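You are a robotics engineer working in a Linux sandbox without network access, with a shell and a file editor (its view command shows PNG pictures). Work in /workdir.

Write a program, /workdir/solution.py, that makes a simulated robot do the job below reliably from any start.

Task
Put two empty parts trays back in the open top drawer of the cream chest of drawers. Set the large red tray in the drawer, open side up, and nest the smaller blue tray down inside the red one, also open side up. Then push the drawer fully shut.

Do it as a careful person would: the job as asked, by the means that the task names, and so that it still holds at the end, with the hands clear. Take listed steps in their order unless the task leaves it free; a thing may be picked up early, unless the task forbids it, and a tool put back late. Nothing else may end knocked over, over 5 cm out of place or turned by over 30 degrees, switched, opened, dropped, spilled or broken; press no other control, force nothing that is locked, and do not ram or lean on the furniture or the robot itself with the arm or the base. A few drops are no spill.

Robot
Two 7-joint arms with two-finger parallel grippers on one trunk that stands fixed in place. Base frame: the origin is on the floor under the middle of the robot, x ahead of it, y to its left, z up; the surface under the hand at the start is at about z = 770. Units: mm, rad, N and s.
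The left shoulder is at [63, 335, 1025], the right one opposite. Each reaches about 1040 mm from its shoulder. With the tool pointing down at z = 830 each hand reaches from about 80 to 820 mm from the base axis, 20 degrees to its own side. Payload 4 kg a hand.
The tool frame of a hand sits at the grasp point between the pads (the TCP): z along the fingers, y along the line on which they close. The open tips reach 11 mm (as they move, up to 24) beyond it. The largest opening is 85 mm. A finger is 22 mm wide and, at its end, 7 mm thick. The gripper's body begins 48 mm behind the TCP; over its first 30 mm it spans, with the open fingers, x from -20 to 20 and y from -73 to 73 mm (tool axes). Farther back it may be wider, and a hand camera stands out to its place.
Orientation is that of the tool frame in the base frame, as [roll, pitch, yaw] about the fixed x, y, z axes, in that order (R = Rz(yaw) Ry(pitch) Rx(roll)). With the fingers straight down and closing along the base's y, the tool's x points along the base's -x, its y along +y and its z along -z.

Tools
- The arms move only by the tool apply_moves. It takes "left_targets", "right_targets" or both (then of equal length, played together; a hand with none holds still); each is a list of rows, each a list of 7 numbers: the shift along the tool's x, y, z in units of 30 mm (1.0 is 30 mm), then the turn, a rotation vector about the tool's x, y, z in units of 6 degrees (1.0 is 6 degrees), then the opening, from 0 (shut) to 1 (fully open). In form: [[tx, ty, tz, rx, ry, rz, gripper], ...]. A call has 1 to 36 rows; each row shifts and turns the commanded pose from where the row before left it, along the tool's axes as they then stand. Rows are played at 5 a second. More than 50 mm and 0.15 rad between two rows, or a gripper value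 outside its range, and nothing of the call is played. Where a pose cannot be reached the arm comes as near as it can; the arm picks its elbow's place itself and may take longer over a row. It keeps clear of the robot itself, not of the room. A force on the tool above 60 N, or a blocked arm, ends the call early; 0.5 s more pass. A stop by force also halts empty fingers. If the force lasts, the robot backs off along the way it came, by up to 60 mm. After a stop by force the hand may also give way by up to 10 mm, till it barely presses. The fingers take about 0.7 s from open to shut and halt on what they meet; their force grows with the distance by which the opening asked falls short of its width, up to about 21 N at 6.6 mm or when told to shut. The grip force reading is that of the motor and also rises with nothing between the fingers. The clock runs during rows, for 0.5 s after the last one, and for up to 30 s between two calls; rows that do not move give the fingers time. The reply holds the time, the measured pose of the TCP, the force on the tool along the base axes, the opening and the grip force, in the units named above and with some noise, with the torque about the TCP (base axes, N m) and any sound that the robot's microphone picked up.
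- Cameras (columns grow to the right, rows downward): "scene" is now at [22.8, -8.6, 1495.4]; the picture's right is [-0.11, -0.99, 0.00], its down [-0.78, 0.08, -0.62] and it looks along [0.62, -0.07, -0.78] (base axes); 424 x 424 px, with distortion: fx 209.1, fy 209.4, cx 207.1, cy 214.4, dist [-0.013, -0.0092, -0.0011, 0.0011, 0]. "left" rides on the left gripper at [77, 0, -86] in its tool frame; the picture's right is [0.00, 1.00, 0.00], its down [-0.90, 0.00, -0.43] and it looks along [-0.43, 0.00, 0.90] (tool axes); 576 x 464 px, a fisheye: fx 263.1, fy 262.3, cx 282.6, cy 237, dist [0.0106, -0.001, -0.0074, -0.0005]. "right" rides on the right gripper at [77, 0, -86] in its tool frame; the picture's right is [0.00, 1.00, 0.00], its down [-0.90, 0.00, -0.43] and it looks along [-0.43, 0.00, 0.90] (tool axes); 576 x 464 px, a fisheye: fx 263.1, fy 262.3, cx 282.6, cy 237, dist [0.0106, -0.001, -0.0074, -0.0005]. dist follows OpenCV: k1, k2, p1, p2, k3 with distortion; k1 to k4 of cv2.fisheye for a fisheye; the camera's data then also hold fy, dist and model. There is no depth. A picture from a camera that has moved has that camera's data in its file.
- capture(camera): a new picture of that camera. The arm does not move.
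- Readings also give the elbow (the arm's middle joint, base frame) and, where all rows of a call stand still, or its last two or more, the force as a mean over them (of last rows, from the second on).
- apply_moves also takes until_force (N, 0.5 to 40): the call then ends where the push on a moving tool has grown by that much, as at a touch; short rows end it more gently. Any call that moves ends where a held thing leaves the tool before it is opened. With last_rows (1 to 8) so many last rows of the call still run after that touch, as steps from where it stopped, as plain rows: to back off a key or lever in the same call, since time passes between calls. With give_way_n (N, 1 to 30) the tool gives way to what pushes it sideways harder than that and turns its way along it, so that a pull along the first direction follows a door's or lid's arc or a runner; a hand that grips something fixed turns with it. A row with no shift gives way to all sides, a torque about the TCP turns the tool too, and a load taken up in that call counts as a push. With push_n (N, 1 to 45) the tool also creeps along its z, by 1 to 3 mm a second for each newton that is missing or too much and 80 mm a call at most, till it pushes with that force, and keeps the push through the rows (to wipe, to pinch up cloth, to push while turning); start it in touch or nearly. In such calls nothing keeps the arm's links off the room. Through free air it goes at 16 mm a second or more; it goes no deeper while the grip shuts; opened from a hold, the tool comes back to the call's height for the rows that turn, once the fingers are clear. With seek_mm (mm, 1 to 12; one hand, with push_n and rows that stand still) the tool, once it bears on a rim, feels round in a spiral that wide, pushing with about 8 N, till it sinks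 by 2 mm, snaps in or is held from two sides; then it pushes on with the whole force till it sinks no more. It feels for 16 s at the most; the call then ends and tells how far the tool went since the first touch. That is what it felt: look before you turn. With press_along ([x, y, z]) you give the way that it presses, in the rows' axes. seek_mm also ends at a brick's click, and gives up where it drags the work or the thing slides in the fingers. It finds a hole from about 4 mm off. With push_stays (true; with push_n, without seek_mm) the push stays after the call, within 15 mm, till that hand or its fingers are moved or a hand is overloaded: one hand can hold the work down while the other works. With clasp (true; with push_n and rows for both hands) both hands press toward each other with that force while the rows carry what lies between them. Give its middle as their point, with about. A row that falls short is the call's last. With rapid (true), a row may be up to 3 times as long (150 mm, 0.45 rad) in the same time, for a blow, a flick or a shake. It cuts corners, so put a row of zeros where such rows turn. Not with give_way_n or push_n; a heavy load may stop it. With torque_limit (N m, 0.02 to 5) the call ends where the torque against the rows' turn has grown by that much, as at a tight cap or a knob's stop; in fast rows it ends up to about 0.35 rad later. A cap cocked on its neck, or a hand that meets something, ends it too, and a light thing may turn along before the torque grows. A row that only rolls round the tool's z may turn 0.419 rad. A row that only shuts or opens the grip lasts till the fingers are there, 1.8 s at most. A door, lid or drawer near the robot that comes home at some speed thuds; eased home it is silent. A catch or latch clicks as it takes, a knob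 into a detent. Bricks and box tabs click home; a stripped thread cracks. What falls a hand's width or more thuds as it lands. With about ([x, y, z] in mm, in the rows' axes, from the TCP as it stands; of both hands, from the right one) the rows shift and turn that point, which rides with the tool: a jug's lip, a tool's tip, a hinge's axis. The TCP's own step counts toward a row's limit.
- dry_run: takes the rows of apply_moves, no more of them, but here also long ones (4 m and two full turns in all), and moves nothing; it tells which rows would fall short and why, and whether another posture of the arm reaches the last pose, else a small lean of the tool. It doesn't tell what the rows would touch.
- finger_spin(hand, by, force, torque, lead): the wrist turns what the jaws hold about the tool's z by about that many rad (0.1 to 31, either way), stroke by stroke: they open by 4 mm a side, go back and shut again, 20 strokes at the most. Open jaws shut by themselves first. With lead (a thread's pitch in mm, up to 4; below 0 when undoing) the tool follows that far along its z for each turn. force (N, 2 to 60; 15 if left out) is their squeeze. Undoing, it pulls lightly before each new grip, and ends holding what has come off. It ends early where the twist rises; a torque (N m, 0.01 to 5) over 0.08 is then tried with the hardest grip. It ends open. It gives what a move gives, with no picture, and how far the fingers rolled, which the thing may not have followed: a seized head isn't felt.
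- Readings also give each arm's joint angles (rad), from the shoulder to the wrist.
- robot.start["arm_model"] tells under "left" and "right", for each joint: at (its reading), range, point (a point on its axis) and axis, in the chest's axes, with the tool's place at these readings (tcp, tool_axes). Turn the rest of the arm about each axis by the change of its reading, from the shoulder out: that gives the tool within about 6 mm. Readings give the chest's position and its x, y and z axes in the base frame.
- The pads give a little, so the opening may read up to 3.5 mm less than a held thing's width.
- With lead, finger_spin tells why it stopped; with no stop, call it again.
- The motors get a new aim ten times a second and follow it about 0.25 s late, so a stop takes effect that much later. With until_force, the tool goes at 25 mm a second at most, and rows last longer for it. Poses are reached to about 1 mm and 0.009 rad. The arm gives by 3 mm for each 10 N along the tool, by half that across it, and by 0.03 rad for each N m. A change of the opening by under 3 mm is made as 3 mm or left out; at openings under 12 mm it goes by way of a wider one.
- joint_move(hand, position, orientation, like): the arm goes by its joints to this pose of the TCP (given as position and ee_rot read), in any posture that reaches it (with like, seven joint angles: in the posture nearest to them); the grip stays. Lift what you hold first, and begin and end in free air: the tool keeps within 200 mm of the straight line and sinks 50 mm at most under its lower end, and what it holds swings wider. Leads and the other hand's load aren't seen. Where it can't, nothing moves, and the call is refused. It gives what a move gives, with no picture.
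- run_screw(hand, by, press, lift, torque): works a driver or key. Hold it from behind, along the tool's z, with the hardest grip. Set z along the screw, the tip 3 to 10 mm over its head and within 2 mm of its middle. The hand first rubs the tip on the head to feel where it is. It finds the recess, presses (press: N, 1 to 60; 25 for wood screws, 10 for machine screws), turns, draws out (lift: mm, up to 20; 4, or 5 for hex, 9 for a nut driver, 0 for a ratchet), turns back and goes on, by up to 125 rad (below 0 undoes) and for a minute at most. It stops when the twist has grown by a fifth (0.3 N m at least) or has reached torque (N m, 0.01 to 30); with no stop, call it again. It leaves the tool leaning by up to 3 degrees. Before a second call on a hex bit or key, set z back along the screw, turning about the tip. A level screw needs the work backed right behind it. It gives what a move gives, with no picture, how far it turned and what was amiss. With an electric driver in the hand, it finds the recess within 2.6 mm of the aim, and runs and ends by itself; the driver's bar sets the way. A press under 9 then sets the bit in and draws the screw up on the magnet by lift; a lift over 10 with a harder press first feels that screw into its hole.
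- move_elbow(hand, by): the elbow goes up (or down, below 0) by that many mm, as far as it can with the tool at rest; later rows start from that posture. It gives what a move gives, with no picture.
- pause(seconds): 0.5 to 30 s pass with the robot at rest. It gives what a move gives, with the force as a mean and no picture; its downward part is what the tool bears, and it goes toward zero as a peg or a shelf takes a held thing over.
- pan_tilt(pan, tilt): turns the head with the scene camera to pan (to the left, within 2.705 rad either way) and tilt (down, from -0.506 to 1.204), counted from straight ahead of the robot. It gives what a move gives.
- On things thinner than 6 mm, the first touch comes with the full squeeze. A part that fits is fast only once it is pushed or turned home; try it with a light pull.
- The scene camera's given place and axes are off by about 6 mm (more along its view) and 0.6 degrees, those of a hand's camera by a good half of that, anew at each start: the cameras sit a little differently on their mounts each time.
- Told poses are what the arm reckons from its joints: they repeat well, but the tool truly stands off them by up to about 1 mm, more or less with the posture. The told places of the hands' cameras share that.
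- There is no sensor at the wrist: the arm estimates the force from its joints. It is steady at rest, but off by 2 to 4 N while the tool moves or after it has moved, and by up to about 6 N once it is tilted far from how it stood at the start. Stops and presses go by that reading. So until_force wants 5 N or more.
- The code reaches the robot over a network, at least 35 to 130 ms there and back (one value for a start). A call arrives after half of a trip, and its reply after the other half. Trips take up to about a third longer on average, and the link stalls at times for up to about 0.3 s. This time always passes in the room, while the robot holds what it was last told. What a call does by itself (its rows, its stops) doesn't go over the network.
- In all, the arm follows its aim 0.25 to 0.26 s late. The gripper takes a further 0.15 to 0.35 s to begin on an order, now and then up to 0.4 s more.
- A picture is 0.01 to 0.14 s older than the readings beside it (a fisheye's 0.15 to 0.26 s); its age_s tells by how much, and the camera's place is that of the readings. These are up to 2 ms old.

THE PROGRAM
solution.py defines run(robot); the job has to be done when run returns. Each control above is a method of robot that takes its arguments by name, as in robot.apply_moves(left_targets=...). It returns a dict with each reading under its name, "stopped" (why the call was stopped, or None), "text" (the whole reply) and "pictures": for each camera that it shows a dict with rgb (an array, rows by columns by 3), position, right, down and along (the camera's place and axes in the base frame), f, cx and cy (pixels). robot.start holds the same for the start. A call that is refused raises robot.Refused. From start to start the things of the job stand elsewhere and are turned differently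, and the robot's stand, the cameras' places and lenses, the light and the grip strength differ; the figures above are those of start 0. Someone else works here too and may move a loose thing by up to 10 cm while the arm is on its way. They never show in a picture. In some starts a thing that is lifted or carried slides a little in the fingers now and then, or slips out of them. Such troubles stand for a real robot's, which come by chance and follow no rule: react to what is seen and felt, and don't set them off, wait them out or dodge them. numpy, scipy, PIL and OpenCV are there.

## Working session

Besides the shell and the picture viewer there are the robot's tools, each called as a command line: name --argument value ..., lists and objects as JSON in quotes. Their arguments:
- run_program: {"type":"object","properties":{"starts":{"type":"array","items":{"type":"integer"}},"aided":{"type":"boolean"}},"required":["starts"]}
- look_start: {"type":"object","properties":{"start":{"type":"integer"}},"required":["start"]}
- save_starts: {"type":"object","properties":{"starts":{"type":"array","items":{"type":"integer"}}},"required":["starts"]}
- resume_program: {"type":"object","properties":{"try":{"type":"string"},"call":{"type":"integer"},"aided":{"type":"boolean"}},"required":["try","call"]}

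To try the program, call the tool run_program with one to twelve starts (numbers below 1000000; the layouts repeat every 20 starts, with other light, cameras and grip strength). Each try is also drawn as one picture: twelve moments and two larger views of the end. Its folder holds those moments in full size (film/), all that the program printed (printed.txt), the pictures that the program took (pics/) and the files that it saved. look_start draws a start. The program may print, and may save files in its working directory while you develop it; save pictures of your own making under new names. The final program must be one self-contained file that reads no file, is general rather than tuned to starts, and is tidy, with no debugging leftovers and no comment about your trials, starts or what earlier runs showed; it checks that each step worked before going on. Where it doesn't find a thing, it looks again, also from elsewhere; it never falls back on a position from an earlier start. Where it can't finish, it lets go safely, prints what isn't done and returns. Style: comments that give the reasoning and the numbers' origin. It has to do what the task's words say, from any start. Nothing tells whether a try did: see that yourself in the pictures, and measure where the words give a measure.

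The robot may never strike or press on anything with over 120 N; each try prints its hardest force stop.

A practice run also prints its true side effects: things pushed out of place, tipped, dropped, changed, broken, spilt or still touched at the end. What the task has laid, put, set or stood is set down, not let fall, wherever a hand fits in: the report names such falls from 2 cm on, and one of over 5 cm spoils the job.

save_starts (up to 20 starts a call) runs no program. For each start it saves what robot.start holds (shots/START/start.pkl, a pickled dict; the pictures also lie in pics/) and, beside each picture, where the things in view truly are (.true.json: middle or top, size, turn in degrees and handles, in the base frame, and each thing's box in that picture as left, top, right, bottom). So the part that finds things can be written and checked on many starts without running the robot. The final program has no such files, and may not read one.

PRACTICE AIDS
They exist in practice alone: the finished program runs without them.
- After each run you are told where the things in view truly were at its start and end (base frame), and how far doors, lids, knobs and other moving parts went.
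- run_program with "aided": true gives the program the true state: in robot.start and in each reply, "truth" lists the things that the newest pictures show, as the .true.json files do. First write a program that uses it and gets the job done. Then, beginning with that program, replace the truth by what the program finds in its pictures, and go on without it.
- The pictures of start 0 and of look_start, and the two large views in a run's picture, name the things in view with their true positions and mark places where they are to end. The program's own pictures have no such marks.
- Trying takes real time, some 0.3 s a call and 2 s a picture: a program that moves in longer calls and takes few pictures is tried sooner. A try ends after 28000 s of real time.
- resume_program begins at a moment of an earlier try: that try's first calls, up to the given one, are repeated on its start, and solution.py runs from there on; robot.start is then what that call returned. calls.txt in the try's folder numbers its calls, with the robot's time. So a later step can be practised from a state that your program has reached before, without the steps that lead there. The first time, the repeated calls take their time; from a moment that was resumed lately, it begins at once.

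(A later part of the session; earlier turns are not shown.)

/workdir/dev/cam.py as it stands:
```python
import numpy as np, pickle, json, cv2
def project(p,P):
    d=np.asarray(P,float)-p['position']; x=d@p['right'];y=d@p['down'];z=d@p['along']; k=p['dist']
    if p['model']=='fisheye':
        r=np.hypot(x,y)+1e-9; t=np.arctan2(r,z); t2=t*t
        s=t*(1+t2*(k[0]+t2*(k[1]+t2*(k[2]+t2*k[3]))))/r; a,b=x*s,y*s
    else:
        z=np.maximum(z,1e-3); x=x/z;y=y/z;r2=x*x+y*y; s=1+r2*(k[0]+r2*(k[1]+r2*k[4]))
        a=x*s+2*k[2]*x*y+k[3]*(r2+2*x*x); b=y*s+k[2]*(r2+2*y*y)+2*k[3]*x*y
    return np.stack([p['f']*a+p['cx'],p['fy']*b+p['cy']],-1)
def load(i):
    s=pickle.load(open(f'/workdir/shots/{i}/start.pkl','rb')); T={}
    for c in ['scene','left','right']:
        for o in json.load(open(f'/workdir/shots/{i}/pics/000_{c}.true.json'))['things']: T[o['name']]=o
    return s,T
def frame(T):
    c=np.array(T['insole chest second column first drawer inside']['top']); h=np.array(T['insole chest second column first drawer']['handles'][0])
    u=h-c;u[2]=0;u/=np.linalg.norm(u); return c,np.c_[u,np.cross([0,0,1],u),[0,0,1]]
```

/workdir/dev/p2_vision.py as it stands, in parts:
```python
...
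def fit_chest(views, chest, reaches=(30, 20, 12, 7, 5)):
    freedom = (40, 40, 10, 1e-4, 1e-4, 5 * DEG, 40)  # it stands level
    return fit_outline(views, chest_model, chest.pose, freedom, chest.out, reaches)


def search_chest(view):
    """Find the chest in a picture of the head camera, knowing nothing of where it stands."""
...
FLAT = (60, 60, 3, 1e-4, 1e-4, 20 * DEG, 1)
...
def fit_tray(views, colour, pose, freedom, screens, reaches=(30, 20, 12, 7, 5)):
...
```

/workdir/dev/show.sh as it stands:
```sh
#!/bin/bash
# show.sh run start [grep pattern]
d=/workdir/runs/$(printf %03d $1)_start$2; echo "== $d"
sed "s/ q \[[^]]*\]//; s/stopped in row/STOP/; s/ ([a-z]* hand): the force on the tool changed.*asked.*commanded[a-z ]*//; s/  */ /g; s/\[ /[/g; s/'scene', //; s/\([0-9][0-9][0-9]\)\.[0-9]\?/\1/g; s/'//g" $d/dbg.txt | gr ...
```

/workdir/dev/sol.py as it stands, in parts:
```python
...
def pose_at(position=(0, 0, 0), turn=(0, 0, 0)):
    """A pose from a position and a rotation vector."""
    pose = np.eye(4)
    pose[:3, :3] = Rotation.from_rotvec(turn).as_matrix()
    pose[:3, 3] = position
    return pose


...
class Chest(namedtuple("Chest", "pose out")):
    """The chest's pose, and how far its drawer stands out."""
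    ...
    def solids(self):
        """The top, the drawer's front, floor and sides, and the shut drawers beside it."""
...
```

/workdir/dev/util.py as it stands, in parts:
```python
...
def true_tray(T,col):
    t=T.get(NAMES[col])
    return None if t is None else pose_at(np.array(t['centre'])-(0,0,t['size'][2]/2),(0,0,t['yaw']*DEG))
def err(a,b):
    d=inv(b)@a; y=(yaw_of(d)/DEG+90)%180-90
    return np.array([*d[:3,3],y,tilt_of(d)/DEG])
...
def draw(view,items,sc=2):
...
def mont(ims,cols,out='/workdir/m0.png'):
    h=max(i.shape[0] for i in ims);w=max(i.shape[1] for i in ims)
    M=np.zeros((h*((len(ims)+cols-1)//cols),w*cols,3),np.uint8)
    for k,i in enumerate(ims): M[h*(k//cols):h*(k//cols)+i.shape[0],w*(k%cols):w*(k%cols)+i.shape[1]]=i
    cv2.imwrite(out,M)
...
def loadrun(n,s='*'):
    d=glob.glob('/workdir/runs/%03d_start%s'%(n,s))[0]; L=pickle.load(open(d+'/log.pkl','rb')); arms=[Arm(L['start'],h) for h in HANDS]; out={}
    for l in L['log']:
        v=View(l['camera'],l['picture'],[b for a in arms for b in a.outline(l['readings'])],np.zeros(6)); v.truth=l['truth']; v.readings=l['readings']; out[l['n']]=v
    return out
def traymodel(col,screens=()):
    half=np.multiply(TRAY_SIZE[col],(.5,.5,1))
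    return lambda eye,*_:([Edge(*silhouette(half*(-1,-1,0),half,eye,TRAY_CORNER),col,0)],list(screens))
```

run_program --starts '[1,8,10,12,17,19]' --aided true

```text
start 1: the program ran to its end; ended at 254 s after 128 calls; force stops 0; side effects: none; picture: runs/020_start1/film.png
truly, at the start (base frame, mm): reject tray middle [698.0, -330.0, 1028.0], turned -98.0 degrees; insole chest second column first drawer inside top [499.0, -154.0, 775.0], turned -174.0 degrees; strap tray middle [869.0, 316.0, 1023.0], turned 38.0 degrees; insole chest second column first drawer middle [471.0, -157.0, 833.0], slid to 300.0 (shut 0.0, open 420.0)
truly, at the end (base frame, mm): reject tray middle [710.0, -156.0, 800.0], turned -84.0 degrees; strap tray middle [704.0, -162.0, 799.0], turned 96.0 degrees; insole chest second column first drawer middle [769.0, -124.0, 833.0], slid to -0.0 (shut 0.0, open 420.0)
truly, parts that move: insole chest second column first drawer slides from 0 (shut) to 420 (open) mm: 300 at the start, -0 to 300 on the way, -0 at the end; insole chest third column first drawer slides from 0 (shut) to 420 (open) mm: 0 at the start, 0 to 0 on the way, 0 at the end; insole chest first column first drawer slides from 0 (shut) to 420 (open) mm: 0 at the start, 0 to 0 on the way, 0 at the end; insole chest first column second drawer slides from 0 (shut) to 420 (open) mm: 0 at the start, 0 to 0 on the way, 0 at the end
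Trying again: forced drop.
Trying again: forced drop.
Done: the trays are nested in the drawer, and the drawer is shut.

start 8: the program ran to its end; ended at 266 s after 133 calls; force stops 0; side effects: none; picture: runs/020_start8/film.png
truly, at the start (base frame, mm): reject tray middle [819.0, -117.0, 1025.0], turned 172.0 degrees; insole chest second column first drawer inside top [493.0, 26.0, 772.0], turned 179.0 degrees; strap tray middle [873.0, 219.0, 1020.0], turned 37.0 degrees; insole chest second column first drawer middle [465.0, 26.0, 830.0], slid to 300.0 (shut 0.0, open 420.0)
truly, at the end (base frame, mm): reject tray middle [701.0, -3.0, 797.0], turned 89.0 degrees; insole chest second column first drawer inside top [793.0, 21.0, 772.0], turned 179.0 degrees; strap tray middle [702.0, -9.0, 796.0], turned 89.0 degrees; insole chest second column first drawer middle [765.0, 21.0, 830.0], slid to -0.0 (shut 0.0, open 420.0); passed sample tray middle [733.0, -661.0, 1020.0], turned 179.0 degrees
truly, parts that move: insole chest second column first drawer slides from 0 (shut) to 420 (open) mm: 300 at the start, -0 to 300 on the way, -0 at the end; insole chest third column first drawer slides from 0 (shut) to 420 (open) mm: 0 at the start, 0 to 0 on the way, 0 at the end; insole chest first column first drawer slides from 0 (shut) to 420 (open) mm: 0 at the start, 0 to 0 on the way, 0 at the end
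Trying again: forced drop.
Trying again: forced drop.
Done: the trays are nested in the drawer, and the drawer is shut.

start 10: the program ran to its end; ended at 264 s after 132 calls; force stops 0; side effects: none; picture: runs/020_start10/film.png
truly, at the start (base frame, mm): reject tray middle [741.0, -156.0, 1031.0], turned 172.0 degrees; insole chest second column first drawer inside top [508.0, -176.0, 778.0], turned -175.0 degrees; strap tray middle [744.0, 212.0, 1026.0], turned -179.0 degrees; insole chest second column first drawer middle [480.0, -178.0, 836.0], slid to 300.0 (shut 0.0, open 420.0)
truly, at the end (base frame, mm): reject tray middle [717.0, -189.0, 803.0], turned 94.0 degrees; insole chest second column first drawer inside top [807.0, -152.0, 778.0], turned -175.0 degrees; strap tray middle [719.0, -198.0, 802.0], turned 94.0 degrees; insole chest second column first drawer middle [779.0, -154.0, 836.0], slid to -0.0 (shut 0.0, open 420.0); passed sample tray middle [803.0, -735.0, 1026.0], turned -175.0 degrees
truly, parts that move: insole chest second column first drawer slides from 0 (shut) to 420 (open) mm: 300 at the start, -0 to 300 on the way, -0 at the end; insole chest first column first drawer slides from 0 (shut) to 420 (open) mm: 0 at the start, 0 to 0 on the way, 0 at the end
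Trying again: forced drop.
Trying again: the fingers did not close on the wall as planned.
Trying again: forced drop.
Done: the trays are nested in the drawer, and the drawer is shut.

start 12: the program ran to its end; ended at 224 s after 110 calls; force stops 0; side effects: none; picture: runs/020_start12/film.png
truly, at the start (base frame, mm): reject tray middle [882.0, -288.0, 1016.0], turned -22.0 degrees; insole chest second column first drawer inside top [513.0, -181.0, 763.0], turned -174.0 degrees; strap tray middle [585.0, 304.0, 1011.0], turned 95.0 degrees; insole chest second column first drawer middle [485.0, -184.0, 821.0], slid to 300.0 (shut 0.0, open 420.0)
truly, at the end (base frame, mm): reject tray middle [724.0, -184.0, 788.0], turned -84.0 degrees; strap tray middle [717.0, -190.0, 787.0], turned 95.0 degrees; insole chest second column first drawer middle [783.0, -154.0, 821.0], slid to -0.0 (shut 0.0, open 420.0)
truly, parts that move: insole chest second column first drawer slides from 0 (shut) to 420 (open) mm: 300 at the start, -0 to 300 on the way, -0 at the end; insole chest second column second drawer slides from 0 (shut) to 420 (open) mm: 0 at the start, 0 to 0 on the way, 0 at the end; insole chest first column first drawer slides from 0 (shut) to 420 (open) mm: 0 at the start, 0 to 0 on the way, 0 at the end
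Trying again: forced drop.
Trying again: forced drop.
Done: the trays are nested in the drawer, and the drawer is shut.

start 17: the program ran to its end; ended at 225 s after 108 calls; force stops 0; side effects: none; picture: runs/020_start17/film.png
truly, at the start (base frame, mm): reject tray middle [747.0, -425.0, 1017.0], turned -57.0 degrees; insole chest second column first drawer inside top [480.0, -182.0, 765.0], turned -176.0 degrees; strap tray middle [779.0, 172.0, 1012.0], turned 100.0 degrees; insole chest second column first drawer middle [451.0, -183.0, 823.0], slid to 300.0 (shut 0.0, open 420.0)
truly, at the end (base frame, mm): reject tray middle [691.0, -191.0, 789.0], turned -87.0 degrees; insole chest second column first drawer inside top [779.0, -163.0, 765.0], turned -176.0 degrees; strap tray middle [685.0, -197.0, 788.0], turned 93.0 degrees; insole chest second column first drawer middle [751.0, -165.0, 823.0], slid to -0.0 (shut 0.0, open 420.0)
truly, parts that move: insole chest second column first drawer slides from 0 (shut) to 420 (open) mm: 300 at the start, -0 to 300 on the way, -0 at the end; insole chest third column first drawer slides from 0 (shut) to 420 (open) mm: 0 at the start, 0 to 0 on the way, 0 at the end; insole chest first column first drawer slides from 0 (shut) to 420 (open) mm: 0 at the start, 0 to 0 on the way, 0 at the end; insole chest first column second drawer slides from 0 (shut) to 420 (open) mm: 0 at the start, 0 to 0 on the way, 0 at the end
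Trying again: forced drop.
Trying again: forced drop.
Done: the trays are nested in the drawer, and the drawer is shut.

start 19: the program ran to its end; ended at 218 s after 108 calls; force stops 0; side effects: none; picture: runs/020_start19/film.png
truly, at the start (base frame, mm): reject tray middle [838.0, -241.0, 1035.0], turned 121.0 degrees; insole chest second column first drawer inside top [659.0, -377.0, 782.0], turned -141.0 degrees; strap tray middle [576.0, 44.0, 1030.0], turned 143.0 degrees; insole chest second column first drawer middle [637.0, -395.0, 840.0], slid to 300.0 (shut 0.0, open 420.0); insole chest first column first drawer middle [560.0, 172.0, 840.0], slid to 0.0 (shut 0.0, open 420.0)
truly, at the end (base frame, mm): strap tray middle [844.0, -268.0, 806.0], turned 130.0 degrees; insole chest second column first drawer middle [869.0, -205.0, 840.0], slid to -0.0 (shut 0.0, open 420.0)
truly, parts that move: insole chest second column first drawer slides from 0 (shut) to 420 (open) mm: 300 at the start, -0 to 300 on the way, -0 at the end; insole chest first column first drawer slides from 0 (shut) to 420 (open) mm: 0 at the start, 0 to 0 on the way, 0 at the end; insole chest second column second drawer slides from 0 (shut) to 420 (open) mm: 0 at the start, 0 to 0 on the way, 0 at the end; insole chest first column second drawer slides from 0 (shut) to 420 (open) mm: 0 at the start, 0 to 0 on the way, 0 at the end
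Trying again: forced drop.
Trying again: forced drop.
Done: the trays are nested in the drawer, and the drawer is shut.
```

```bash
cd /workdir && for d in runs/020*; do grep -h "LEVEL\|^chest \['scene', 'l\|DROP" $d/dbg.txt | sed 's/.*ERR/chest/; s/LEVEL [0-9.]* err//; s/  */ /g; s/yaw.*//' | tr '\n' ' '; echo; done;  dev/show.sh 20 10 . 125 | grep -B9 "SETBACK the fingers did not"
```

```text
chest [-2.4 0.7 -3.7]   -1.5 DROP red -80 [-78.7 -23.3 26.5] tilt 0  -2.4  -2.3  -1.9 DROP blue -67 [ -65.6 -107.1 21.9] tilt 0  -2.7 
chest [-2.2 4.9 0.7]   -1.4 DROP red -130 [-130.2 9.4 26.4] tilt 0  -0.3  -1.4 DROP blue -192 [-190.5 -324.9 21.4] tilt 0  -1.4 
chest [-0.7 1.4 -1.6]   -2.2 DROP red -110 [-110.6 23.2 27.2] tilt 0  -1.9  -2.5 DROP blue -57 [ -54.3 -370.1 22.5] tilt 0  -1.5 
chest [-2.6 -2. -1. ]   -1.6 DROP red -48 [-50.2 24.5 25.6] tilt 0  -1.9  -3.1 DROP blue -35 [-37.9 29.7 22.1] tilt 0  -1.7 
chest [-4.9 1.3 -8.2]   -2.2 DROP red -136 [-135.7 40.7 27.2] tilt 0  -1.5  -2.0 DROP blue -161 [-159.6 -379.2 22. ] tilt 0  -1.9 
chest [-5.5 2.3 -0.7]   -3.0 DROP red -127 [-126.7 117.9 28. ] tilt 0  -2.1  -2.0  -2.1 DROP blue -95 [-94.1 31.4 22.1] tilt 0  -2.1 
 #42 t79 r 3 [579 -70.3 1107] F [-0.1 -0.2 -0.4] op 43.9 
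find red [right] at [681 -177 1030] yaw -47 tilt 0.0 ERR [4.5 -0.9 -0.5] yaw 0.1 truetilt 0 sup 0.97
 #45 t82 r 14 7 [580 -69.4 1052] F [0.5 0.2 -1.7] op 43.9 
 #46 t86 r 18 7 [580 -69.7 1032] F [0.8 0.7 0.3] op 43.9 STOP 13
 #47 t87 r 3 [580 -69.7 1037 ] F [1.1 1.3 -0.3] op 43.9 
 #48 t89 r 4 [580 -69.6 1037] F [-0.6 0.4 -0.4] op 4.0 
find red [right] at [692 -192 1029] yaw -48 tilt 0.0 ERR [12.8 -11.1 -1.4] yaw -1.1 truetilt 0 sup 0.95
 #51 t92 r 4 [580 -69.6 1037] F [0.9 -0.4 -0.7] op 43.9 
 #52 t94 r 8 [580 -70.5 1106] F [1.1 0.8 0.2] op 43.9 
SETBACK the fingers did not close on the wall as planned
```

```bash
cd /workdir && cat > dev/t19.py <<'E'
from util import *
V=loadrun(20,10); ks=sorted(V)
f=search_chest(V[ks[2]]); f=fit_chest([V[k] for k in ks[2:7]],Chest(f.pose,f.out)); ch=Chest(f.pose,f.out)
vs=[V[49],V[50]]
for v in vs: v.mount=f.mounts[v.camera]
t=true_tray(V[50].truth,'red')
for d in (-6,-3,0,3,6):
    r=fit_tray(vs,'red',t@pose_at((d,0,-2)),FLAT,ch.solids()); print(d,err(r.pose,t),r.support,r.spread[:3])
    if d==3: R=r
mont([draw(v,[(traymodel('red'),R.pose,0)],1.3) for v in vs],2)
E
python3 dev/t19.py
```

```text
-6 [-17.3  -2.3  -2.4  -1.1   0. ] 0.9555555555555556 [10.5  3.7  2.9]
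-3 [-17.2  -2.3  -2.4  -1.1   0. ] 0.9555555555555556 [10.5  3.7  2.9]
0 [-17.1  -2.3  -2.4  -1.1   0. ] 0.9555555555555556 [10.5  3.7  2.9]
3 [-16.6  -2.3  -2.4  -1.    0. ] 0.9777777777777777 [10.4  3.7  2.9]
6 [-16.9  -2.3  -2.4  -1.1   0. ] 0.9777777777777777 [10.5  3.7  2.9]
```

View /workdir/m0.png

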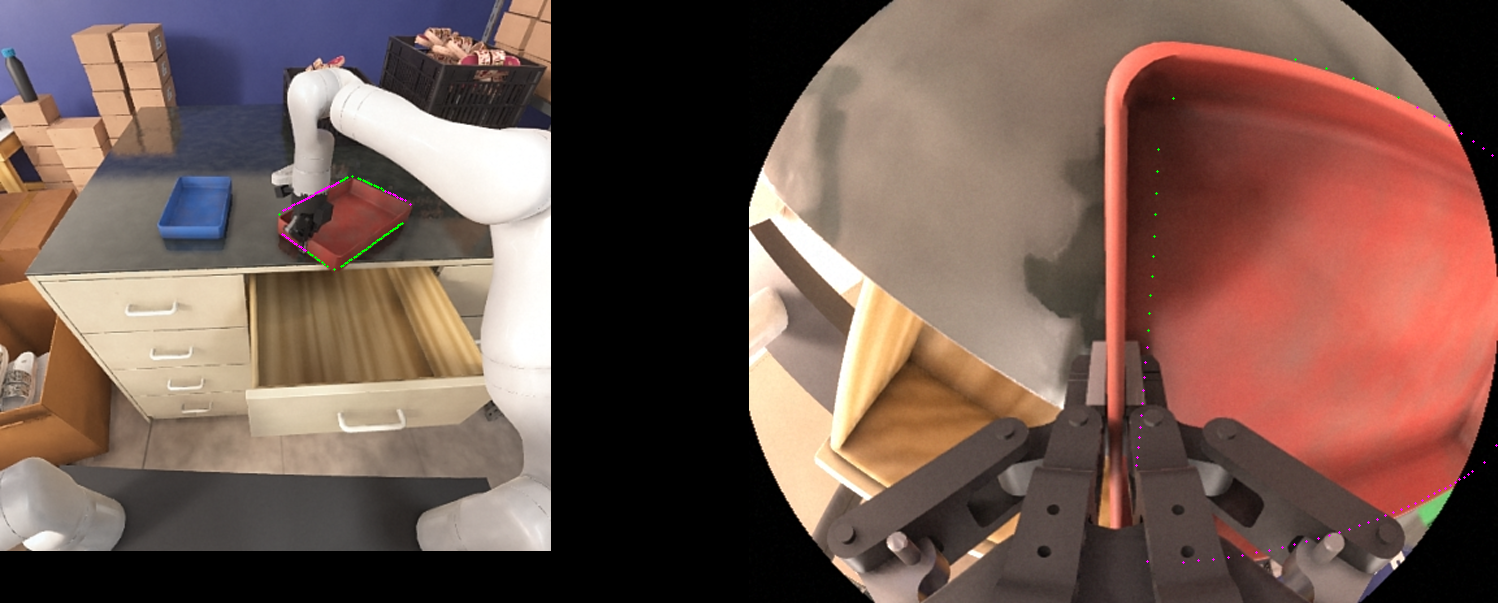

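```bash
cd /workdir && ls dev && wc -l dev/p*.py && cat dev/build.py && cat dev/p1_geometry.py
```

```text
build.py
cam.py
cfg.py
drop.py
drop2.py
ed.py
ex1.py
exlib.py
hook.py
mont.py
p1_geometry.py
p2_vision.py
p3_plan.py
p4_body.py
p5_job.py
rect.py
shift.py
show.sh
sol.py
t1.py
t10.py
t11.py
t12.py
t13.py
t14.py
t15.py
t16.py
t17.py
t18.py
t19.py
t2.py
t3.py
t4.py
t5.py
t6.py
t7.py
t8.py
t9.py
util.py
  220 dev/p1_geometry.py
  323 dev/p2_vision.py
  306 dev/p3_plan.py
   88 dev/p4_body.py
  439 dev/p5_job.py
 1376 total
import glob,sys
parts=sorted(glob.glob('/workdir/dev/p[0-9]_*.py'))
s='\n\n'.join(open(p).read() for p in parts)
open('/workdir/dev/sol.py','w').write(s)
for extra in sys.argv[1:]: s+='\n\n'+open('/workdir/dev/'+extra).read()
open('/workdir/solution.py','w').write(s)
"""Nest the red and the blue tray in the open drawer, then push the drawer shut.

The chest and the trays are found by fitting their outlines to the pictures. A tray is
pinched by one wall. Only a grip on a short wall leaves the hand room in the drawer, so a
tray that cannot be taken that way is first set down at a handier place on the chest.
Every move of a tray starts from a fresh look and is checked by another one, so a tray that
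was shifted or has slipped is simply taken up again from where it lies.

Lengths are in mm, angles in rad, forces in N. A pose is a 4 x 4 matrix in the base frame.
"""
from collections import namedtuple
from itertools import product

import cv2
import numpy as np
from numpy.linalg import inv, norm
from scipy.ndimage import map_coordinates
from scipy.spatial.transform import Rotation

DEG = np.pi / 180
HANDS = ("left", "right")

# Outer length, width and height of the trays. A tray's frame lies in the middle of its
# underside, with x along its length. The green tray only has to be kept clear of.
TRAY_SIZE = {"red": (300, 200, 50), "blue": (250, 160, 40), "green": (300, 180, 40)}
TRAY_WALL, TRAY_FLOOR, TRAY_CORNER = 4, 4, 15

# The chest's frame lies on the front edge of its top, over the middle of the drawer, with x
# the way the drawer opens and z up. These are the furniture's own measures.
CHEST_HALF_WIDTH = 760
CHEST_HEIGHT = 1000       # only seeds the search: the robot stands up to 10 mm higher or lower
DRAWER_FLOOR, DRAWER_SIDE_TOP, DRAWER_FRONT_TOP = -228, -49, -30
DRAWER_HALF_INSIDE, DRAWER_HALF_OUTSIDE = 214, 232
DRAWER_UNDERSIDE = -242
DRAWER_INNER_FRONT = -44  # x of the inside of the front wall when shut
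DRAWER_FACE = -3          # x of the front's face when shut: the top overhangs it a little

FINGER_TIP = 24           # the nearly shut tips reach this far beyond the TCP
FULL_OPENING = 85


class GiveUp(Exception):
    """The job cannot go on; the message says why."""


# ---------------------------------------------------------------------------- geometry

def pose_at(position=(0, 0, 0), turn=(0, 0, 0)):
    """A pose from a position and a rotation vector."""
    pose = np.eye(4)
    pose[:3, :3] = Rotation.from_rotvec(turn).as_matrix()
    pose[:3, 3] = position
    return pose


def carry(pose, points):
    """Points given in the frame of a pose (or of each of many), in the outer frame."""
    return np.asarray(points) @ pose[..., :3, :3].swapaxes(-1, -2) + pose[..., None, :3, 3]


def turn_of(pose):
    return Rotation.from_matrix(pose[:3, :3]).as_rotvec()


def yaw_of(pose):
    return np.arctan2(pose[..., 1, 0], pose[..., 0, 0])


def tilt_of(pose):
    return np.arccos(np.clip(pose[2, 2], -1, 1))


def alike(a, b, leeway):
    """Whether two poses differ by less than so many times 5 mm and 2.5 degrees."""
    change = inv(a) @ b
    return max(norm(change[:3, 3]) / 5, norm(turn_of(change)) / (2.5 * DEG)) < leeway


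def unit(vectors):
    return vectors / (norm(vectors, axis=-1, keepdims=True) + 1e-9)


def grid(*axes):
    """All combinations of the given coordinates, one point a row."""
    return np.stack(np.meshgrid(*axes, indexing="ij"), -1).reshape(-1, len(axes)).astype(float)


class Box:
    """A box between two corners in the frame of a pose: an obstacle to hands and to sight."""

    def __init__(self, pose, low, high):
        self.into = inv(pose)
        self.low, self.high = np.minimum(low, high), np.maximum(low, high)

    def distance(self, points):
        """Distance of points from the box, below zero inside it."""
        local = carry(self.into, points)
        beyond = np.maximum(self.low - local, local - self.high)
        return norm(np.maximum(beyond, 0), axis=-1) + np.minimum(beyond.max(-1), 0)

    def hides(self, eye, points):
        """Whether the lines of sight from the eye to the points pass through the box."""
        start = carry(self.into, [eye])
        way = carry(self.into, points) - start + 1e-9
        a, b = (self.low - start) / way, (self.high - start) / way
        enter, leave = np.minimum(a, b).max(-1), np.maximum(a, b).min(-1)
        return (enter < leave) & (enter < 1) & (leave > 0)


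def tray_solids(colour, pose):
    """A tray's floor and four walls as boxes."""
    x, y, z = np.multiply(TRAY_SIZE[colour], (0.5, 0.5, 1))
    solids = [Box(pose, (-x, -y, 0), (x, y, TRAY_FLOOR))]
    for side in (-1, 1):
        solids += [Box(pose, (side * (x - TRAY_WALL), -y, 0), (side * x, y, z)),
                   Box(pose, (-x, side * (y - TRAY_WALL), 0), (x, side * y, z))]
    return solids


def tray_points(colour, count=2, heights=(0,)):
    """A square grid of points over a tray's plan; by default the corners of its underside."""
    length, width, _ = TRAY_SIZE[colour]
    shares = np.linspace(-0.5, 0.5, count)
    return grid(shares * length, shares * width, heights)


class Chest(namedtuple("Chest", "pose out")):
    """The chest's pose, and how far its drawer stands out."""

    def flatten(self, tray):
        """The tray's pose set exactly on the top or the drawer's floor; None if it lies otherwise."""
        local = inv(self.pose) @ tray
        for level in (0, DRAWER_FLOOR):
            if abs(local[2, 3] - level) < 20 and tilt_of(local) < 6 * DEG:
                return self.pose @ pose_at((*local[:2, 3], level), (0, 0, yaw_of(local)))
        return None

    def front(self):
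        """Corners of the drawer's cream front, a board of 494 x 222 x 18 mm."""
        face = self.out + DRAWER_FACE
        return (face - 18, -247, DRAWER_FRONT_TOP - 222), (face, 247, DRAWER_FRONT_TOP)

    def solids(self):
        """The top, the drawer's front, floor and sides, and the shut drawers beside it."""
        face, inner = self.out + DRAWER_FACE, self.out + DRAWER_INNER_FRONT
        outside = DRAWER_HALF_OUTSIDE
        spans = [((-800, -CHEST_HALF_WIDTH, -25), (0, CHEST_HALF_WIDTH, 0)),
                 self.front(),
                 ((inner, -outside, DRAWER_UNDERSIDE), (face, outside, DRAWER_SIDE_TOP)),
                 ((-500, -outside, DRAWER_UNDERSIDE), (face, outside, DRAWER_FLOOR))]
        for side in (-1, 1):
            spans += [((-500, side * DRAWER_HALF_INSIDE, DRAWER_UNDERSIDE),
                       (face, side * outside, DRAWER_SIDE_TOP)),
                      ((-800, side * 250, -900), (DRAWER_FACE, side * CHEST_HALF_WIDTH, -25))]
        return [Box(self.pose, low, high) for low, high in spans]


def tool_pose(readings, hand):
    turn = Rotation.from_euler("xyz", readings[hand + "_ee_rot"]).as_rotvec()
    return pose_at(readings[hand + "_position"], turn)


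class Arm:
    """Shoulder, link lengths and joint limits of one arm, from the robot's own model."""

    def __init__(self, start, hand):
        model = start["arm_model"][hand]
        point = np.array(model["point"])
        self.hand = hand
        self.shoulder = start["chest position"] + point[1] @ np.array(start["chest axes"])
        self.upper, self.fore = norm(point[3] - point[1]), norm(point[5] - point[3])
        self.wrist_to_tcp = norm(model["tcp"] - point[5])
        self.limit = np.array(model["range"])[:, 1]
        self.sense = np.sign(model["axis"][0][2])  # the two arms' first joints are mirrored

    def bearing(self, tools):
        """The direction in which tools lie from the shoulder, seen from above."""
        away = tools[..., :3, 3] - self.shoulder
        return np.arctan2(away[..., 1], away[..., 0])

    def outline(self, readings):
        """Boxes a little larger than the arm and its hand, to tell what they hide."""
        tool = tool_pose(readings, self.hand)
        pad = readings[self.hand + "_opening"] / 2
        boxes = [Box(tool, (-24, -45, -100), (24, 45, -42)),       # palm
                 Box(tool, (-42, -42, -165), (42, 42, -92)),       # motor
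                 Box(tool, (30, -52, -170), (78, 52, -135)),       # housing on the wrist
                 Box(tool, (30, -22, -125), (106, 22, -90))]       # camera, behind its lens
        for side in (-1, 1):
            boxes += [Box(tool, (-17, side * (pad - 5), -45), (17, side * (pad + 18), 28)),
                      Box(tool, (-24, side * pad, -45), (24, side * (pad / 2 + 56), -8)),
                      Box(tool, (-24, 0, -80), (24, side * (pad / 4 + 68), -35))]
        joints = [self.shoulder - (0, 0, 280), self.shoulder, readings[self.hand + "_elbow"],
                  *carry(tool, [(0, 0, -self.wrist_to_tcp), (0, 0, -190)])]
        for a, b in zip(joints, joints[1:]):
            along = np.subtract(b, a)
            turn = Rotation.align_vectors([along], [(0, 0, 1)])[0].as_rotvec()
            boxes.append(Box(pose_at(a, turn), (-52, -52, -45), (52, 52, norm(along) + 45)))
        return boxes

    def posture(self, tools):
        """For tool poses: the angle left to the nearest joint stop, and the wrist's roll.

        The elbow is taken to stand above the line from shoulder to wrist, which is about
        where the arm keeps it.
        """
        x, z = tools[..., :3, 0], tools[..., :3, 2]
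        span = tools[..., :3, 3] - self.wrist_to_tcp * z - self.shoulder
        length, ahead = norm(span, axis=-1), unit(span)
        up = unit((0, 0, 1) - ahead * ahead[..., 2:])
        cos_elbow = (length**2 - self.upper**2 - self.fore**2) / (2 * self.upper * self.fore)
        elbow = np.arccos(np.clip(cos_elbow, -1, 1))
        dip = np.arctan2(self.upper * np.sin(elbow), self.fore + self.upper * np.cos(elbow))
        forearm = ahead * np.cos(dip)[..., None] - up * np.sin(dip)[..., None]
        bend = np.arccos(np.clip((forearm * z).sum(-1), -1, 1))
        roll = np.arctan2((np.cross(forearm, x) * z).sum(-1), (forearm * x).sum(-1))
        # A straight elbow and a straight wrist are singular, so they count as stops too.
        slack = np.minimum.reduce([elbow - 0.3, self.limit[3] - elbow,
                                   bend - 0.3, self.limit[5] - bend])
        return slack, roll
```

```bash
cd /workdir && cat dev/p5_job.py
```

```text
# ---------------------------------------------------------------------------- the job

RELEASE_OPENING = 16  # frees the wall, yet the outer finger stays within the red tray
TRAVEL_HEIGHT = 105   # of an empty hand's TCP over the chest: the tips clear all trays
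LOOKOUT_HEIGHT = 165  # from here a hand's camera has the whole drawer in view
FEELING_HEIGHT = 80   # of a tray over its place: the red rim's 50 mm, and 30 that it may have slid
# Distances from the shoulder for a raised hand: any nearer the upper arm stands upright and
# its joints spin, any farther the wrist cannot point the fingers down.
EASY_REACH = (420, 520)


class Setback(Exception):
    """A step did not work out; the job goes on from a fresh look."""


class Job:
    def __init__(self, robot):
        self.body = Body(robot)
        self.chest = None
        self.trays = {}      # where each tray was last seen
        self.stowed = []     # trays that were set down at their place, and seen there
        self.carrier = None  # the arm that has a tray in its fingers
        self.shut = False

    # ---- looking

    def top_height(self):
        return self.chest.pose[2, 3] if self.chest else CHEST_HEIGHT

    def planner(self, colour):
        return Planner(self.body.arms, self.chest, self.trays, colour)

    def raised(self, tool, extra=0):
        """The tool's pose, lifted to the travel height if it is below that."""
        return shifted(tool, (0, 0, max(self.top_height() + TRAVEL_HEIGHT + extra - tool[2, 3], 0)))

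    def free_path(self, arm, goal):
        return [*swing(arm, self.raised(self.body.tool(arm)), self.raised(goal)), goal]

    def lookout(self, arm, direction, distance, roll=0):
        """A pose high over the chest with the fingers down, this way and far from the shoulder."""
        x, y = arm.shoulder[:2] + distance * unit(np.array(direction))
        return rolled(arm, shifted(FINGERS_DOWN, (x, y, self.top_height() + LOOKOUT_HEIGHT)), roll)

    def park(self, arms):
        """Take hands out to their own sides, clear of the head's view and of each other.

        Parking also undoes any twist that the arm's joints have gathered along the way.
        """
        for arm in arms:
            tool, goal = self.body.tool(arm), self.lookout(arm, (1.7, np.sign(arm.shoulder[1])), EASY_REACH[0])
            if alike(tool, goal, leeway=2):
                continue
            # A move by the joints may sink by 50 mm; the tips still have to clear the trays.
            self.body.move(arm, [self.raised(tool, 25)], RELEASE_OPENING, LOADED)
            try:
                self.body.straighten(arm, goal)
            except self.body.robot.Refused:
                self.body.move(arm, self.free_path(arm, goal), RELEASE_OPENING, BRISK)

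    def travel(self, arm, goal, opening):
        """Take an empty hand to a pose in free air, with the other one out of the way."""
        body, above = self.body, self.raised(goal)
        self.park([other for other in body.arms if other is not arm])
        if above[2, 3] - goal[2, 3] < 20:
            body.move(arm, self.free_path(arm, goal), opening, BRISK)
        else:  # below the rims of the trays and of the drawer, the hand feels its way
            if not body.arrived(arm, goal):
                body.move(arm, self.free_path(arm, above), opening, BRISK)
                body.move(arm, [above], opening, GENTLE)
            body.move(arm, [goal], opening, CAREFUL, until_force=TOUCH)
        if not body.arrived(arm, goal):
            raise Setback(f"the {arm.hand} hand did not get to its pose")

    def look_down(self, point, rolls=(-1.5, 1.5)):
        """Views of a point from a hand high over it, with these rolls of the wrist.

        In two views that are half a turn apart, the camera's offset on the hand cancels.
        """
        arm = min(self.body.arms, key=lambda arm: abs(norm((point - arm.shoulder)[:2]) - EASY_REACH[0]))
        away = (point - arm.shoulder)[:2]
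        views = []
        for roll in sorted(rolls, key=lambda roll: abs(roll - arm.posture(self.body.tool(arm))[1])):
            self.travel(arm, self.lookout(arm, away, np.clip(norm(away), *EASY_REACH), roll), RELEASE_OPENING)
            views.append(self.body.look(arm.hand))
        return views

    def look_into_drawer(self):
        return self.look_down(carry(self.chest.pose, [(self.chest.out / 2, 0, 0)])[0])

    def glance(self, arm):
        """Views from the head and from this hand, as they stand."""
        return [self.body.look("scene"), self.body.look(arm.hand)]

    def find_chest(self):
        """Look round with the head for the chest and the trays; measure the chest from close by."""
        body, around = self.body, []
        self.park(body.arms)
        for side in (-450, 450, 0):
            body.face(np.array([500, side, CHEST_HEIGHT]))
            around.append(body.look("scene"))
        for view in reversed(around):
            fit = search_chest(view)
            if fit.support > CHEST_SEEN:
                self.chest = Chest(fit.pose, fit.out)
                fit = fit_chest([view, *map(body.look, HANDS), *self.look_into_drawer()], self.chest)
            if fit.support > CHEST_SEEN:
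                self.chest = Chest(fit.pose, fit.out)
                body.mounts.update(fit.mounts)
                for colour in TRAY_SIZE:
                    self.sight(colour, around)
                return
        raise GiveUp("the chest's open drawer was not found")

    def sight(self, colour, views, may_lean=True):
        """Update a tray's pose from these views. False if they do not show it."""
        last = self.trays.get(colour)
        fit = find_tray(views, colour, self.chest, self.planner(colour).solids, last, may_lean)
        if fit is None:
            return False
        if colour in self.stowed and max(fit.spread[:2]) > 8 and alike(last, fit.pose, leeway=3):
            return True  # a look from afar that agrees with a close one would only blur it
        flat = self.chest.flatten(fit.pose)
        self.trays[colour] = fit.pose if flat is None else flat
        if flat is not None and colour == "blue" and "red" in self.trays and self.in_place(colour):
            self.trays[colour] = shifted(flat, (0, 0, TRAY_FLOOR))
        return True

    def survey(self, wanted):
        """Look for all trays from the head, and further afield for the wanted one."""
        self.park(self.body.arms)
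        views = [self.body.look("scene")]
        seen = [colour for colour in TRAY_SIZE if self.sight(colour, views)]
        if wanted in seen and not self.planner(wanted).in_drawer(self.trays[wanted]):
            return
        views += self.look_into_drawer()
        # Each tray may hide a part of the other, so knowing one helps to find the other.
        if wanted in [colour for colour in ("blue", "red", "blue") if self.sight(colour, views)]:
            return
        for side in (-450, 450, 0):
            point = carry(self.chest.pose, [(-200, side, 0)])[0]
            self.park(self.body.arms)
            self.body.face(point)
            if self.sight(wanted, [self.body.look("scene"), *self.look_down(point, (2.5,))]):
                return
        raise GiveUp(f"the {wanted} tray was not found")

    def in_place(self, colour):
        """Whether the tray, as last seen, lies flat in the drawer or in the red tray."""
        if colour == "red":
            base = self.chest.pose @ pose_at((0, 0, DRAWER_FLOOR))
            half = (self.chest.out, DRAWER_HALF_OUTSIDE)
        else:
            base, half = self.trays["red"], np.divide(TRAY_SIZE["red"][:2], 2)
        corners = carry(inv(base) @ self.trays[colour], tray_points(colour))
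        # A corner that rests on a rim would be some 45 mm too high.
        return (abs(corners) < (*half, 20)).all()

    # ---- moving a tray

    def hover(self, colour):
        """Bring a hand over the tray, until a look from there shows it where it was expected.

        Gives the Move that begins there, or None if no hand can take the tray.
        """
        move, seen_close = None, False
        for _ in range(6):
            expected = self.trays[colour]
            move = move or self.planner(colour).next_move(expected)
            if move:
                self.travel(move.arm, approach(expected @ move.grip.pose, expected)[1], move.opening)
                views = self.glance(move.arm)
            elif seen_close:
                return None
            else:
                views = self.look_down(expected[:3, 3])
            seen_close = self.sight(colour, views)
            if not seen_close:
                raise Setback(f"the {colour} tray is no longer in sight")
            if move:
                planned, needed = expected @ move.grip.pose, self.trays[colour] @ move.grip.pose
                if alike(planned, needed, leeway=2):
                    return move
                if not alike(planned, needed, leeway=4):
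                    move = None
        raise Setback(f"the {colour} tray does not lie still")

    def nudge(self, colour):
        """Push a tray that lies too near the drawer's walls, so that a hand gets room beside it."""
        body, planner = self.body, self.planner(colour)
        push = planner.in_drawer(self.trays[colour]) and planner.push(self.trays[colour])
        if not push:
            raise GiveUp(f"no hand can take the {colour} tray where it lies")
        arm, start, end = push
        self.travel(arm, start, 0)
        body.move(arm, [end], 0, CAREFUL, until_force=TOUCH)
        clear = shifted(body.tool(arm), 8 * unit(start[:3, 3] - end[:3, 3]))
        body.move(arm, [clear, shifted(clear, (0, 0, 55))], 0, GENTLE)

    def pinch(self, colour, move):
        """Close the fingers on the tray's wall."""
        body, arm, tray = self.body, move.arm, self.trays[colour]
        tool, up = tray @ move.grip.pose, tray[:3, 2]
        near, hover = approach(tool, tray)
        if not body.move(arm, [hover, near], move.opening, CAREFUL, until_force=TOUCH):
            body.move(arm, [hover], move.opening, LOADED)
            raise Setback("the fingers do not get into the tray, which may lie upside down")
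        # The cameras give the height to a few mm; touching the floor gives a full, even grip.
        body.move(arm, [shifted(tool, -22 * up)], move.opening, FEELING, until_force=TOUCH)
        body.move(arm, [shifted(body.tool(arm), (TIP_OVER_FLOOR + 1) * up)], move.opening, CAREFUL)
        body.set_fingers(arm, 0)
        if abs(self.planner(colour).corners(tray)[2]).max() < 1:  # then this is the top's true height
            felt = body.tool(arm)[2, 3] - tool[2, 3]
            self.chest = self.chest._replace(pose=shifted(self.chest.pose, (0, 0, felt)))
        self.sight(colour, self.glance(arm), may_lean=False)
        # Empty fingers read 0, and on the walls of two nested trays twice a wall.
        if not (abs(body.opening(arm) - TRAY_WALL) < 2.5
                and body.arrived(arm, self.trays[colour] @ move.grip.pose)):
            body.set_fingers(arm, move.opening)
            body.move(arm, [near, hover], move.opening, GENTLE)
            raise Setback("the fingers did not close on the wall as planned")
        self.carrier = arm
        del self.trays[colour]

    def held(self, move):
        """The pose of the tray in the fingers."""
        return self.body.tool(move.arm) @ inv(move.grip.pose)

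    def look_past_blue(self, move, camera):
        view = self.body.look(camera)
        view.screens += tray_solids("blue", self.held(move))
        return view

    def bear(self, path, speed, **options):
        """Move with the tray in hand. False if a touch ended the move."""
        free = self.body.move(self.carrier, path, 0, speed, **options)
        if self.body.opening(self.carrier) < 1.5:
            self.carrier = None
            raise Setback("the tray slipped out of the fingers")
        return free

    def convey(self, path):
        if not (self.bear(path, LOADED) and self.body.arrived(self.carrier, path[-1])):
            raise Setback("the tray did not get along its way")

    def aim_into_red(self, move, overview):
        """The tool's pose for nesting the blue tray; the red one may have been shifted meanwhile.

        From just above it, the hand sees the red tray's near end. The head's overview, taken
        while the blue tray was still high, shows its far sides.
        """
        self.sight("red", [overview, self.look_past_blue(move, move.arm.hand)], may_lean=False)
        planner = self.planner("blue")
        for place in planner.places(move.grip.wall):
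            tool = place @ move.grip.pose
            if (place[:3, 0] @ move.target[:3, 0] > 0 and can_follow(move.arm, tool[None])
                    and clearance(column(tool), hand_points(12), planner.solids).min() > 2):
                return tool
        raise Setback("the red tray has been shifted too far for this grip")

    def deliver(self, colour, move):
        """Carry the tray to the move's target and lower it till it bears."""
        body, arm, hold = self.body, move.arm, move.grip.pose
        # The grip lies a few mm off the plan, which near full reach is 0.1 rad at the elbow.
        way = self.planner(colour).way(arm, hold, self.held(move), move.target, slacks=(0, -0.15))
        if way is None:
            raise Setback("the arm cannot carry the tray there")
        # The halt to check the arm's pose comes before the last leg, where a fall would be short.
        self.convey(way[:-LEG_POSES])
        overview = colour == "blue" and move.final and self.look_past_blue(move, "scene")
        tool = move.target @ hold
        height = min(way[-1][2, 3] - tool[2, 3], FEELING_HEIGHT)
        self.convey([*way[-LEG_POSES:], shifted(tool, (0, 0, height))])
        if overview:
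            tool = self.aim_into_red(move, overview)
        above = shifted(tool, (0, 0, body.tool(arm)[2, 3] - tool[2, 3]))
        touched = not self.bear([above, shifted(tool, (0, 0, -25))], CAREFUL, until_force=TOUCH)
        # A tray that has sunk in the fingers bears early, but by less than its wall's height.
        *aside, early = body.tool(arm)[:3, 3] - tool[:3, 3]
        if not (touched and norm(aside) < 8 and early < TRAY_SIZE[colour][2] - 2):
            raise Setback("the tray did not come to rest where it should")
        self.trays[colour] = tool @ inv(hold)

    def put(self, colour, move):
        """Set the held tray down; if its way is barred, by another Move. Gives the one that worked.

        The last choice is a spot on the chest, which frees the hand for a good look.
        """
        for plan in (Planner.next_move, lambda *job: Planner.staged_move(*job)[1]):
            try:
                self.deliver(colour, move)
                return move
            except Setback as setback:
                if not self.carrier:
                    raise
                print(f"Planning anew: {setback}.")
                move = plan(self.planner(colour), self.held(move), [(0, move.arm, move.grip, 0)])
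                if move is None:
                    raise
        self.deliver(colour, move)
        return move

    def let_go(self):
        arm, self.carrier = self.carrier, None
        self.body.set_fingers(arm, RELEASE_OPENING)
        self.body.move(arm, [shifted(self.body.tool(arm), (0, 0, 55))], RELEASE_OPENING, GENTLE)

    def put_down_here(self):
        """The last resort with a tray in hand: lower it onto whatever is below."""
        if self.carrier:
            floor = shifted(self.body.tool(self.carrier), (0, 0, DRAWER_FLOOR - 2 * CARRY_HEIGHT))
            self.body.move(self.carrier, [floor], 0, CAREFUL, until_force=TOUCH)
            self.let_go()

    def inspect(self, colours, views):
        """Only what these views show at its place counts as stowed."""
        self.stowed = []
        for colour in colours:
            if not (self.sight(colour, views) and self.in_place(colour)):
                return False
            self.stowed.append(colour)
        return True

    def confirm(self, arm, colours):
        """Check the trays in the drawer from where the hand is, and if in doubt from above."""
        if not (self.inspect(colours, self.glance(arm)) or self.inspect(colours, self.look_into_drawer())):
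            raise Setback(f"the {colours[len(self.stowed)]} tray does not lie at its place")

    def move_tray(self, colour):
        """Take a tray to its place, or to a spot on the chest from which it can go there."""
        body = self.body
        self.survey(colour)
        if colour != self.next_tray():  # the look has changed what is to be done
            return
        move = self.hover(colour)
        if move is None:
            self.nudge(colour)
            return
        self.pinch(colour, move)
        move = self.put(colour, move)
        self.let_go()
        if move.final:
            body.move(move.arm, [self.raised(body.tool(move.arm), -60)], RELEASE_OPENING, LOADED)
            self.confirm(move.arm, self.stowed + [colour])

    def next_tray(self):
        """The colour of the tray to move next; None if both are stowed."""
        if "blue" in self.stowed:
            return None
        planner = self.planner("blue")
        if self.stowed and planner.endings():
            return "blue"
        # The red tray is still out, or was shifted to where the blue one cannot go into it.
        self.stowed = []
        return "blue" if "blue" in self.trays and planner.in_drawer(self.trays["blue"]) else "red"

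    # ---- shutting the drawer

    def pusher(self, out, aside):
        """The tool's pose with the shut fingertips on the front of a drawer that is this far out.

        The tips bear between the handle and the front's upper edge. Near the robot the hand
        stands steep; toward the chest it leans back, to stay clear of the top.
        """
        lean = np.interp(out, (60, 300), (30, 15)) * DEG
        tips = pose_at((out + DRAWER_FACE, aside, DRAWER_FRONT_TOP - 35), (0, 0, np.pi))
        return (self.chest.pose @ tips @ FINGERS_DOWN @ pose_at(turn=(0, lean, 0))
                @ pose_at((-11, 0, -FINGER_TIP)))

    def shut_drawer(self):
        body = self.body
        outs = np.linspace(self.chest.out + 25, 20, 10)

        def cost(choice):
            tools = np.array([self.pusher(out, choice[1]) for out in (*outs, -20)])
            return strain(choice[0], tools).max() + abs(choice[1]) / 200

        def pushed_to():
            return carry(inv(self.chest.pose) @ body.tool(arm), [(11, 0, FINGER_TIP)])[0, 0] - DRAWER_FACE

        arm, aside = min(product(body.arms, (0, -120, 120)), key=cost)
        first = self.pusher(outs[0], aside)
        self.park(body.arms)
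        self.travel(arm, self.raised(first), 0)
        self.confirm(arm, ["red", "blue"])
        if not body.arrived(arm, self.raised(first)):
            self.travel(arm, self.raised(first), 0)
        body.move(arm, [shifted(first, (0, 0, 60))], 0, LOADED)
        if not body.move(arm, [first], 0, CAREFUL, until_force=TOUCH):
            raise Setback("the hand met something before the drawer")
        # The runners may take up to 40 N, so a stop at less is not yet the end of the way.
        for force in (20, 40):
            ahead = [self.pusher(out, aside) for out in outs if out < pushed_to()]
            if not ahead or body.move(arm, ahead, 0, CAREFUL, until_force=force):
                break
        stops = []
        for force in (15, 40, 40, 40):
            blocked = not body.move(arm, [self.pusher(-25, aside)], 0, (1.5, 0.02), until_force=force)
            stops.append(pushed_to())
            # Home: it stopped flush with the chest, and a harder push got it no further.
            if blocked and len(stops) > 1 and stops[-2] - stops[-1] < 2 and stops[-1] < 12:
                self.shut = True
                break
        body.move(arm, [self.pusher(pushed_to() + 70, aside)], 0, LOADED)
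        if not self.shut:
            raise GiveUp(f"the drawer stops {stops[-1]:.0f} mm before it is shut")

    # ---- the whole

    def work(self):
        self.find_chest()
        setbacks = []
        for _ in range(14):  # two to four moves of trays and the drawer, the rest for setbacks
            try:
                colour = self.next_tray()
                if colour:
                    self.move_tray(colour)
                else:
                    self.shut_drawer()
                    return
            except Setback as setback:
                setbacks.append(str(setback))
                if setbacks.count(str(setback)) > 4:
                    raise
                print(f"Trying again: {setback}.")
                self.put_down_here()
        raise GiveUp("too many setbacks")


def run(robot):
    job = Job(robot)
    try:
        job.work()
        print("Done: the trays are nested in the drawer, and the drawer is shut.")
    except (GiveUp, Setback, robot.Refused) as reason:
        undone = [f"the {colour} tray is not put away" for colour in ("red", "blue") if colour not in job.stowed]
        print(f"Not done ({reason}): " + ", ".join(undone + ["the drawer is not shut."]))
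        job.put_down_here()
    job.park(job.body.arms)
```

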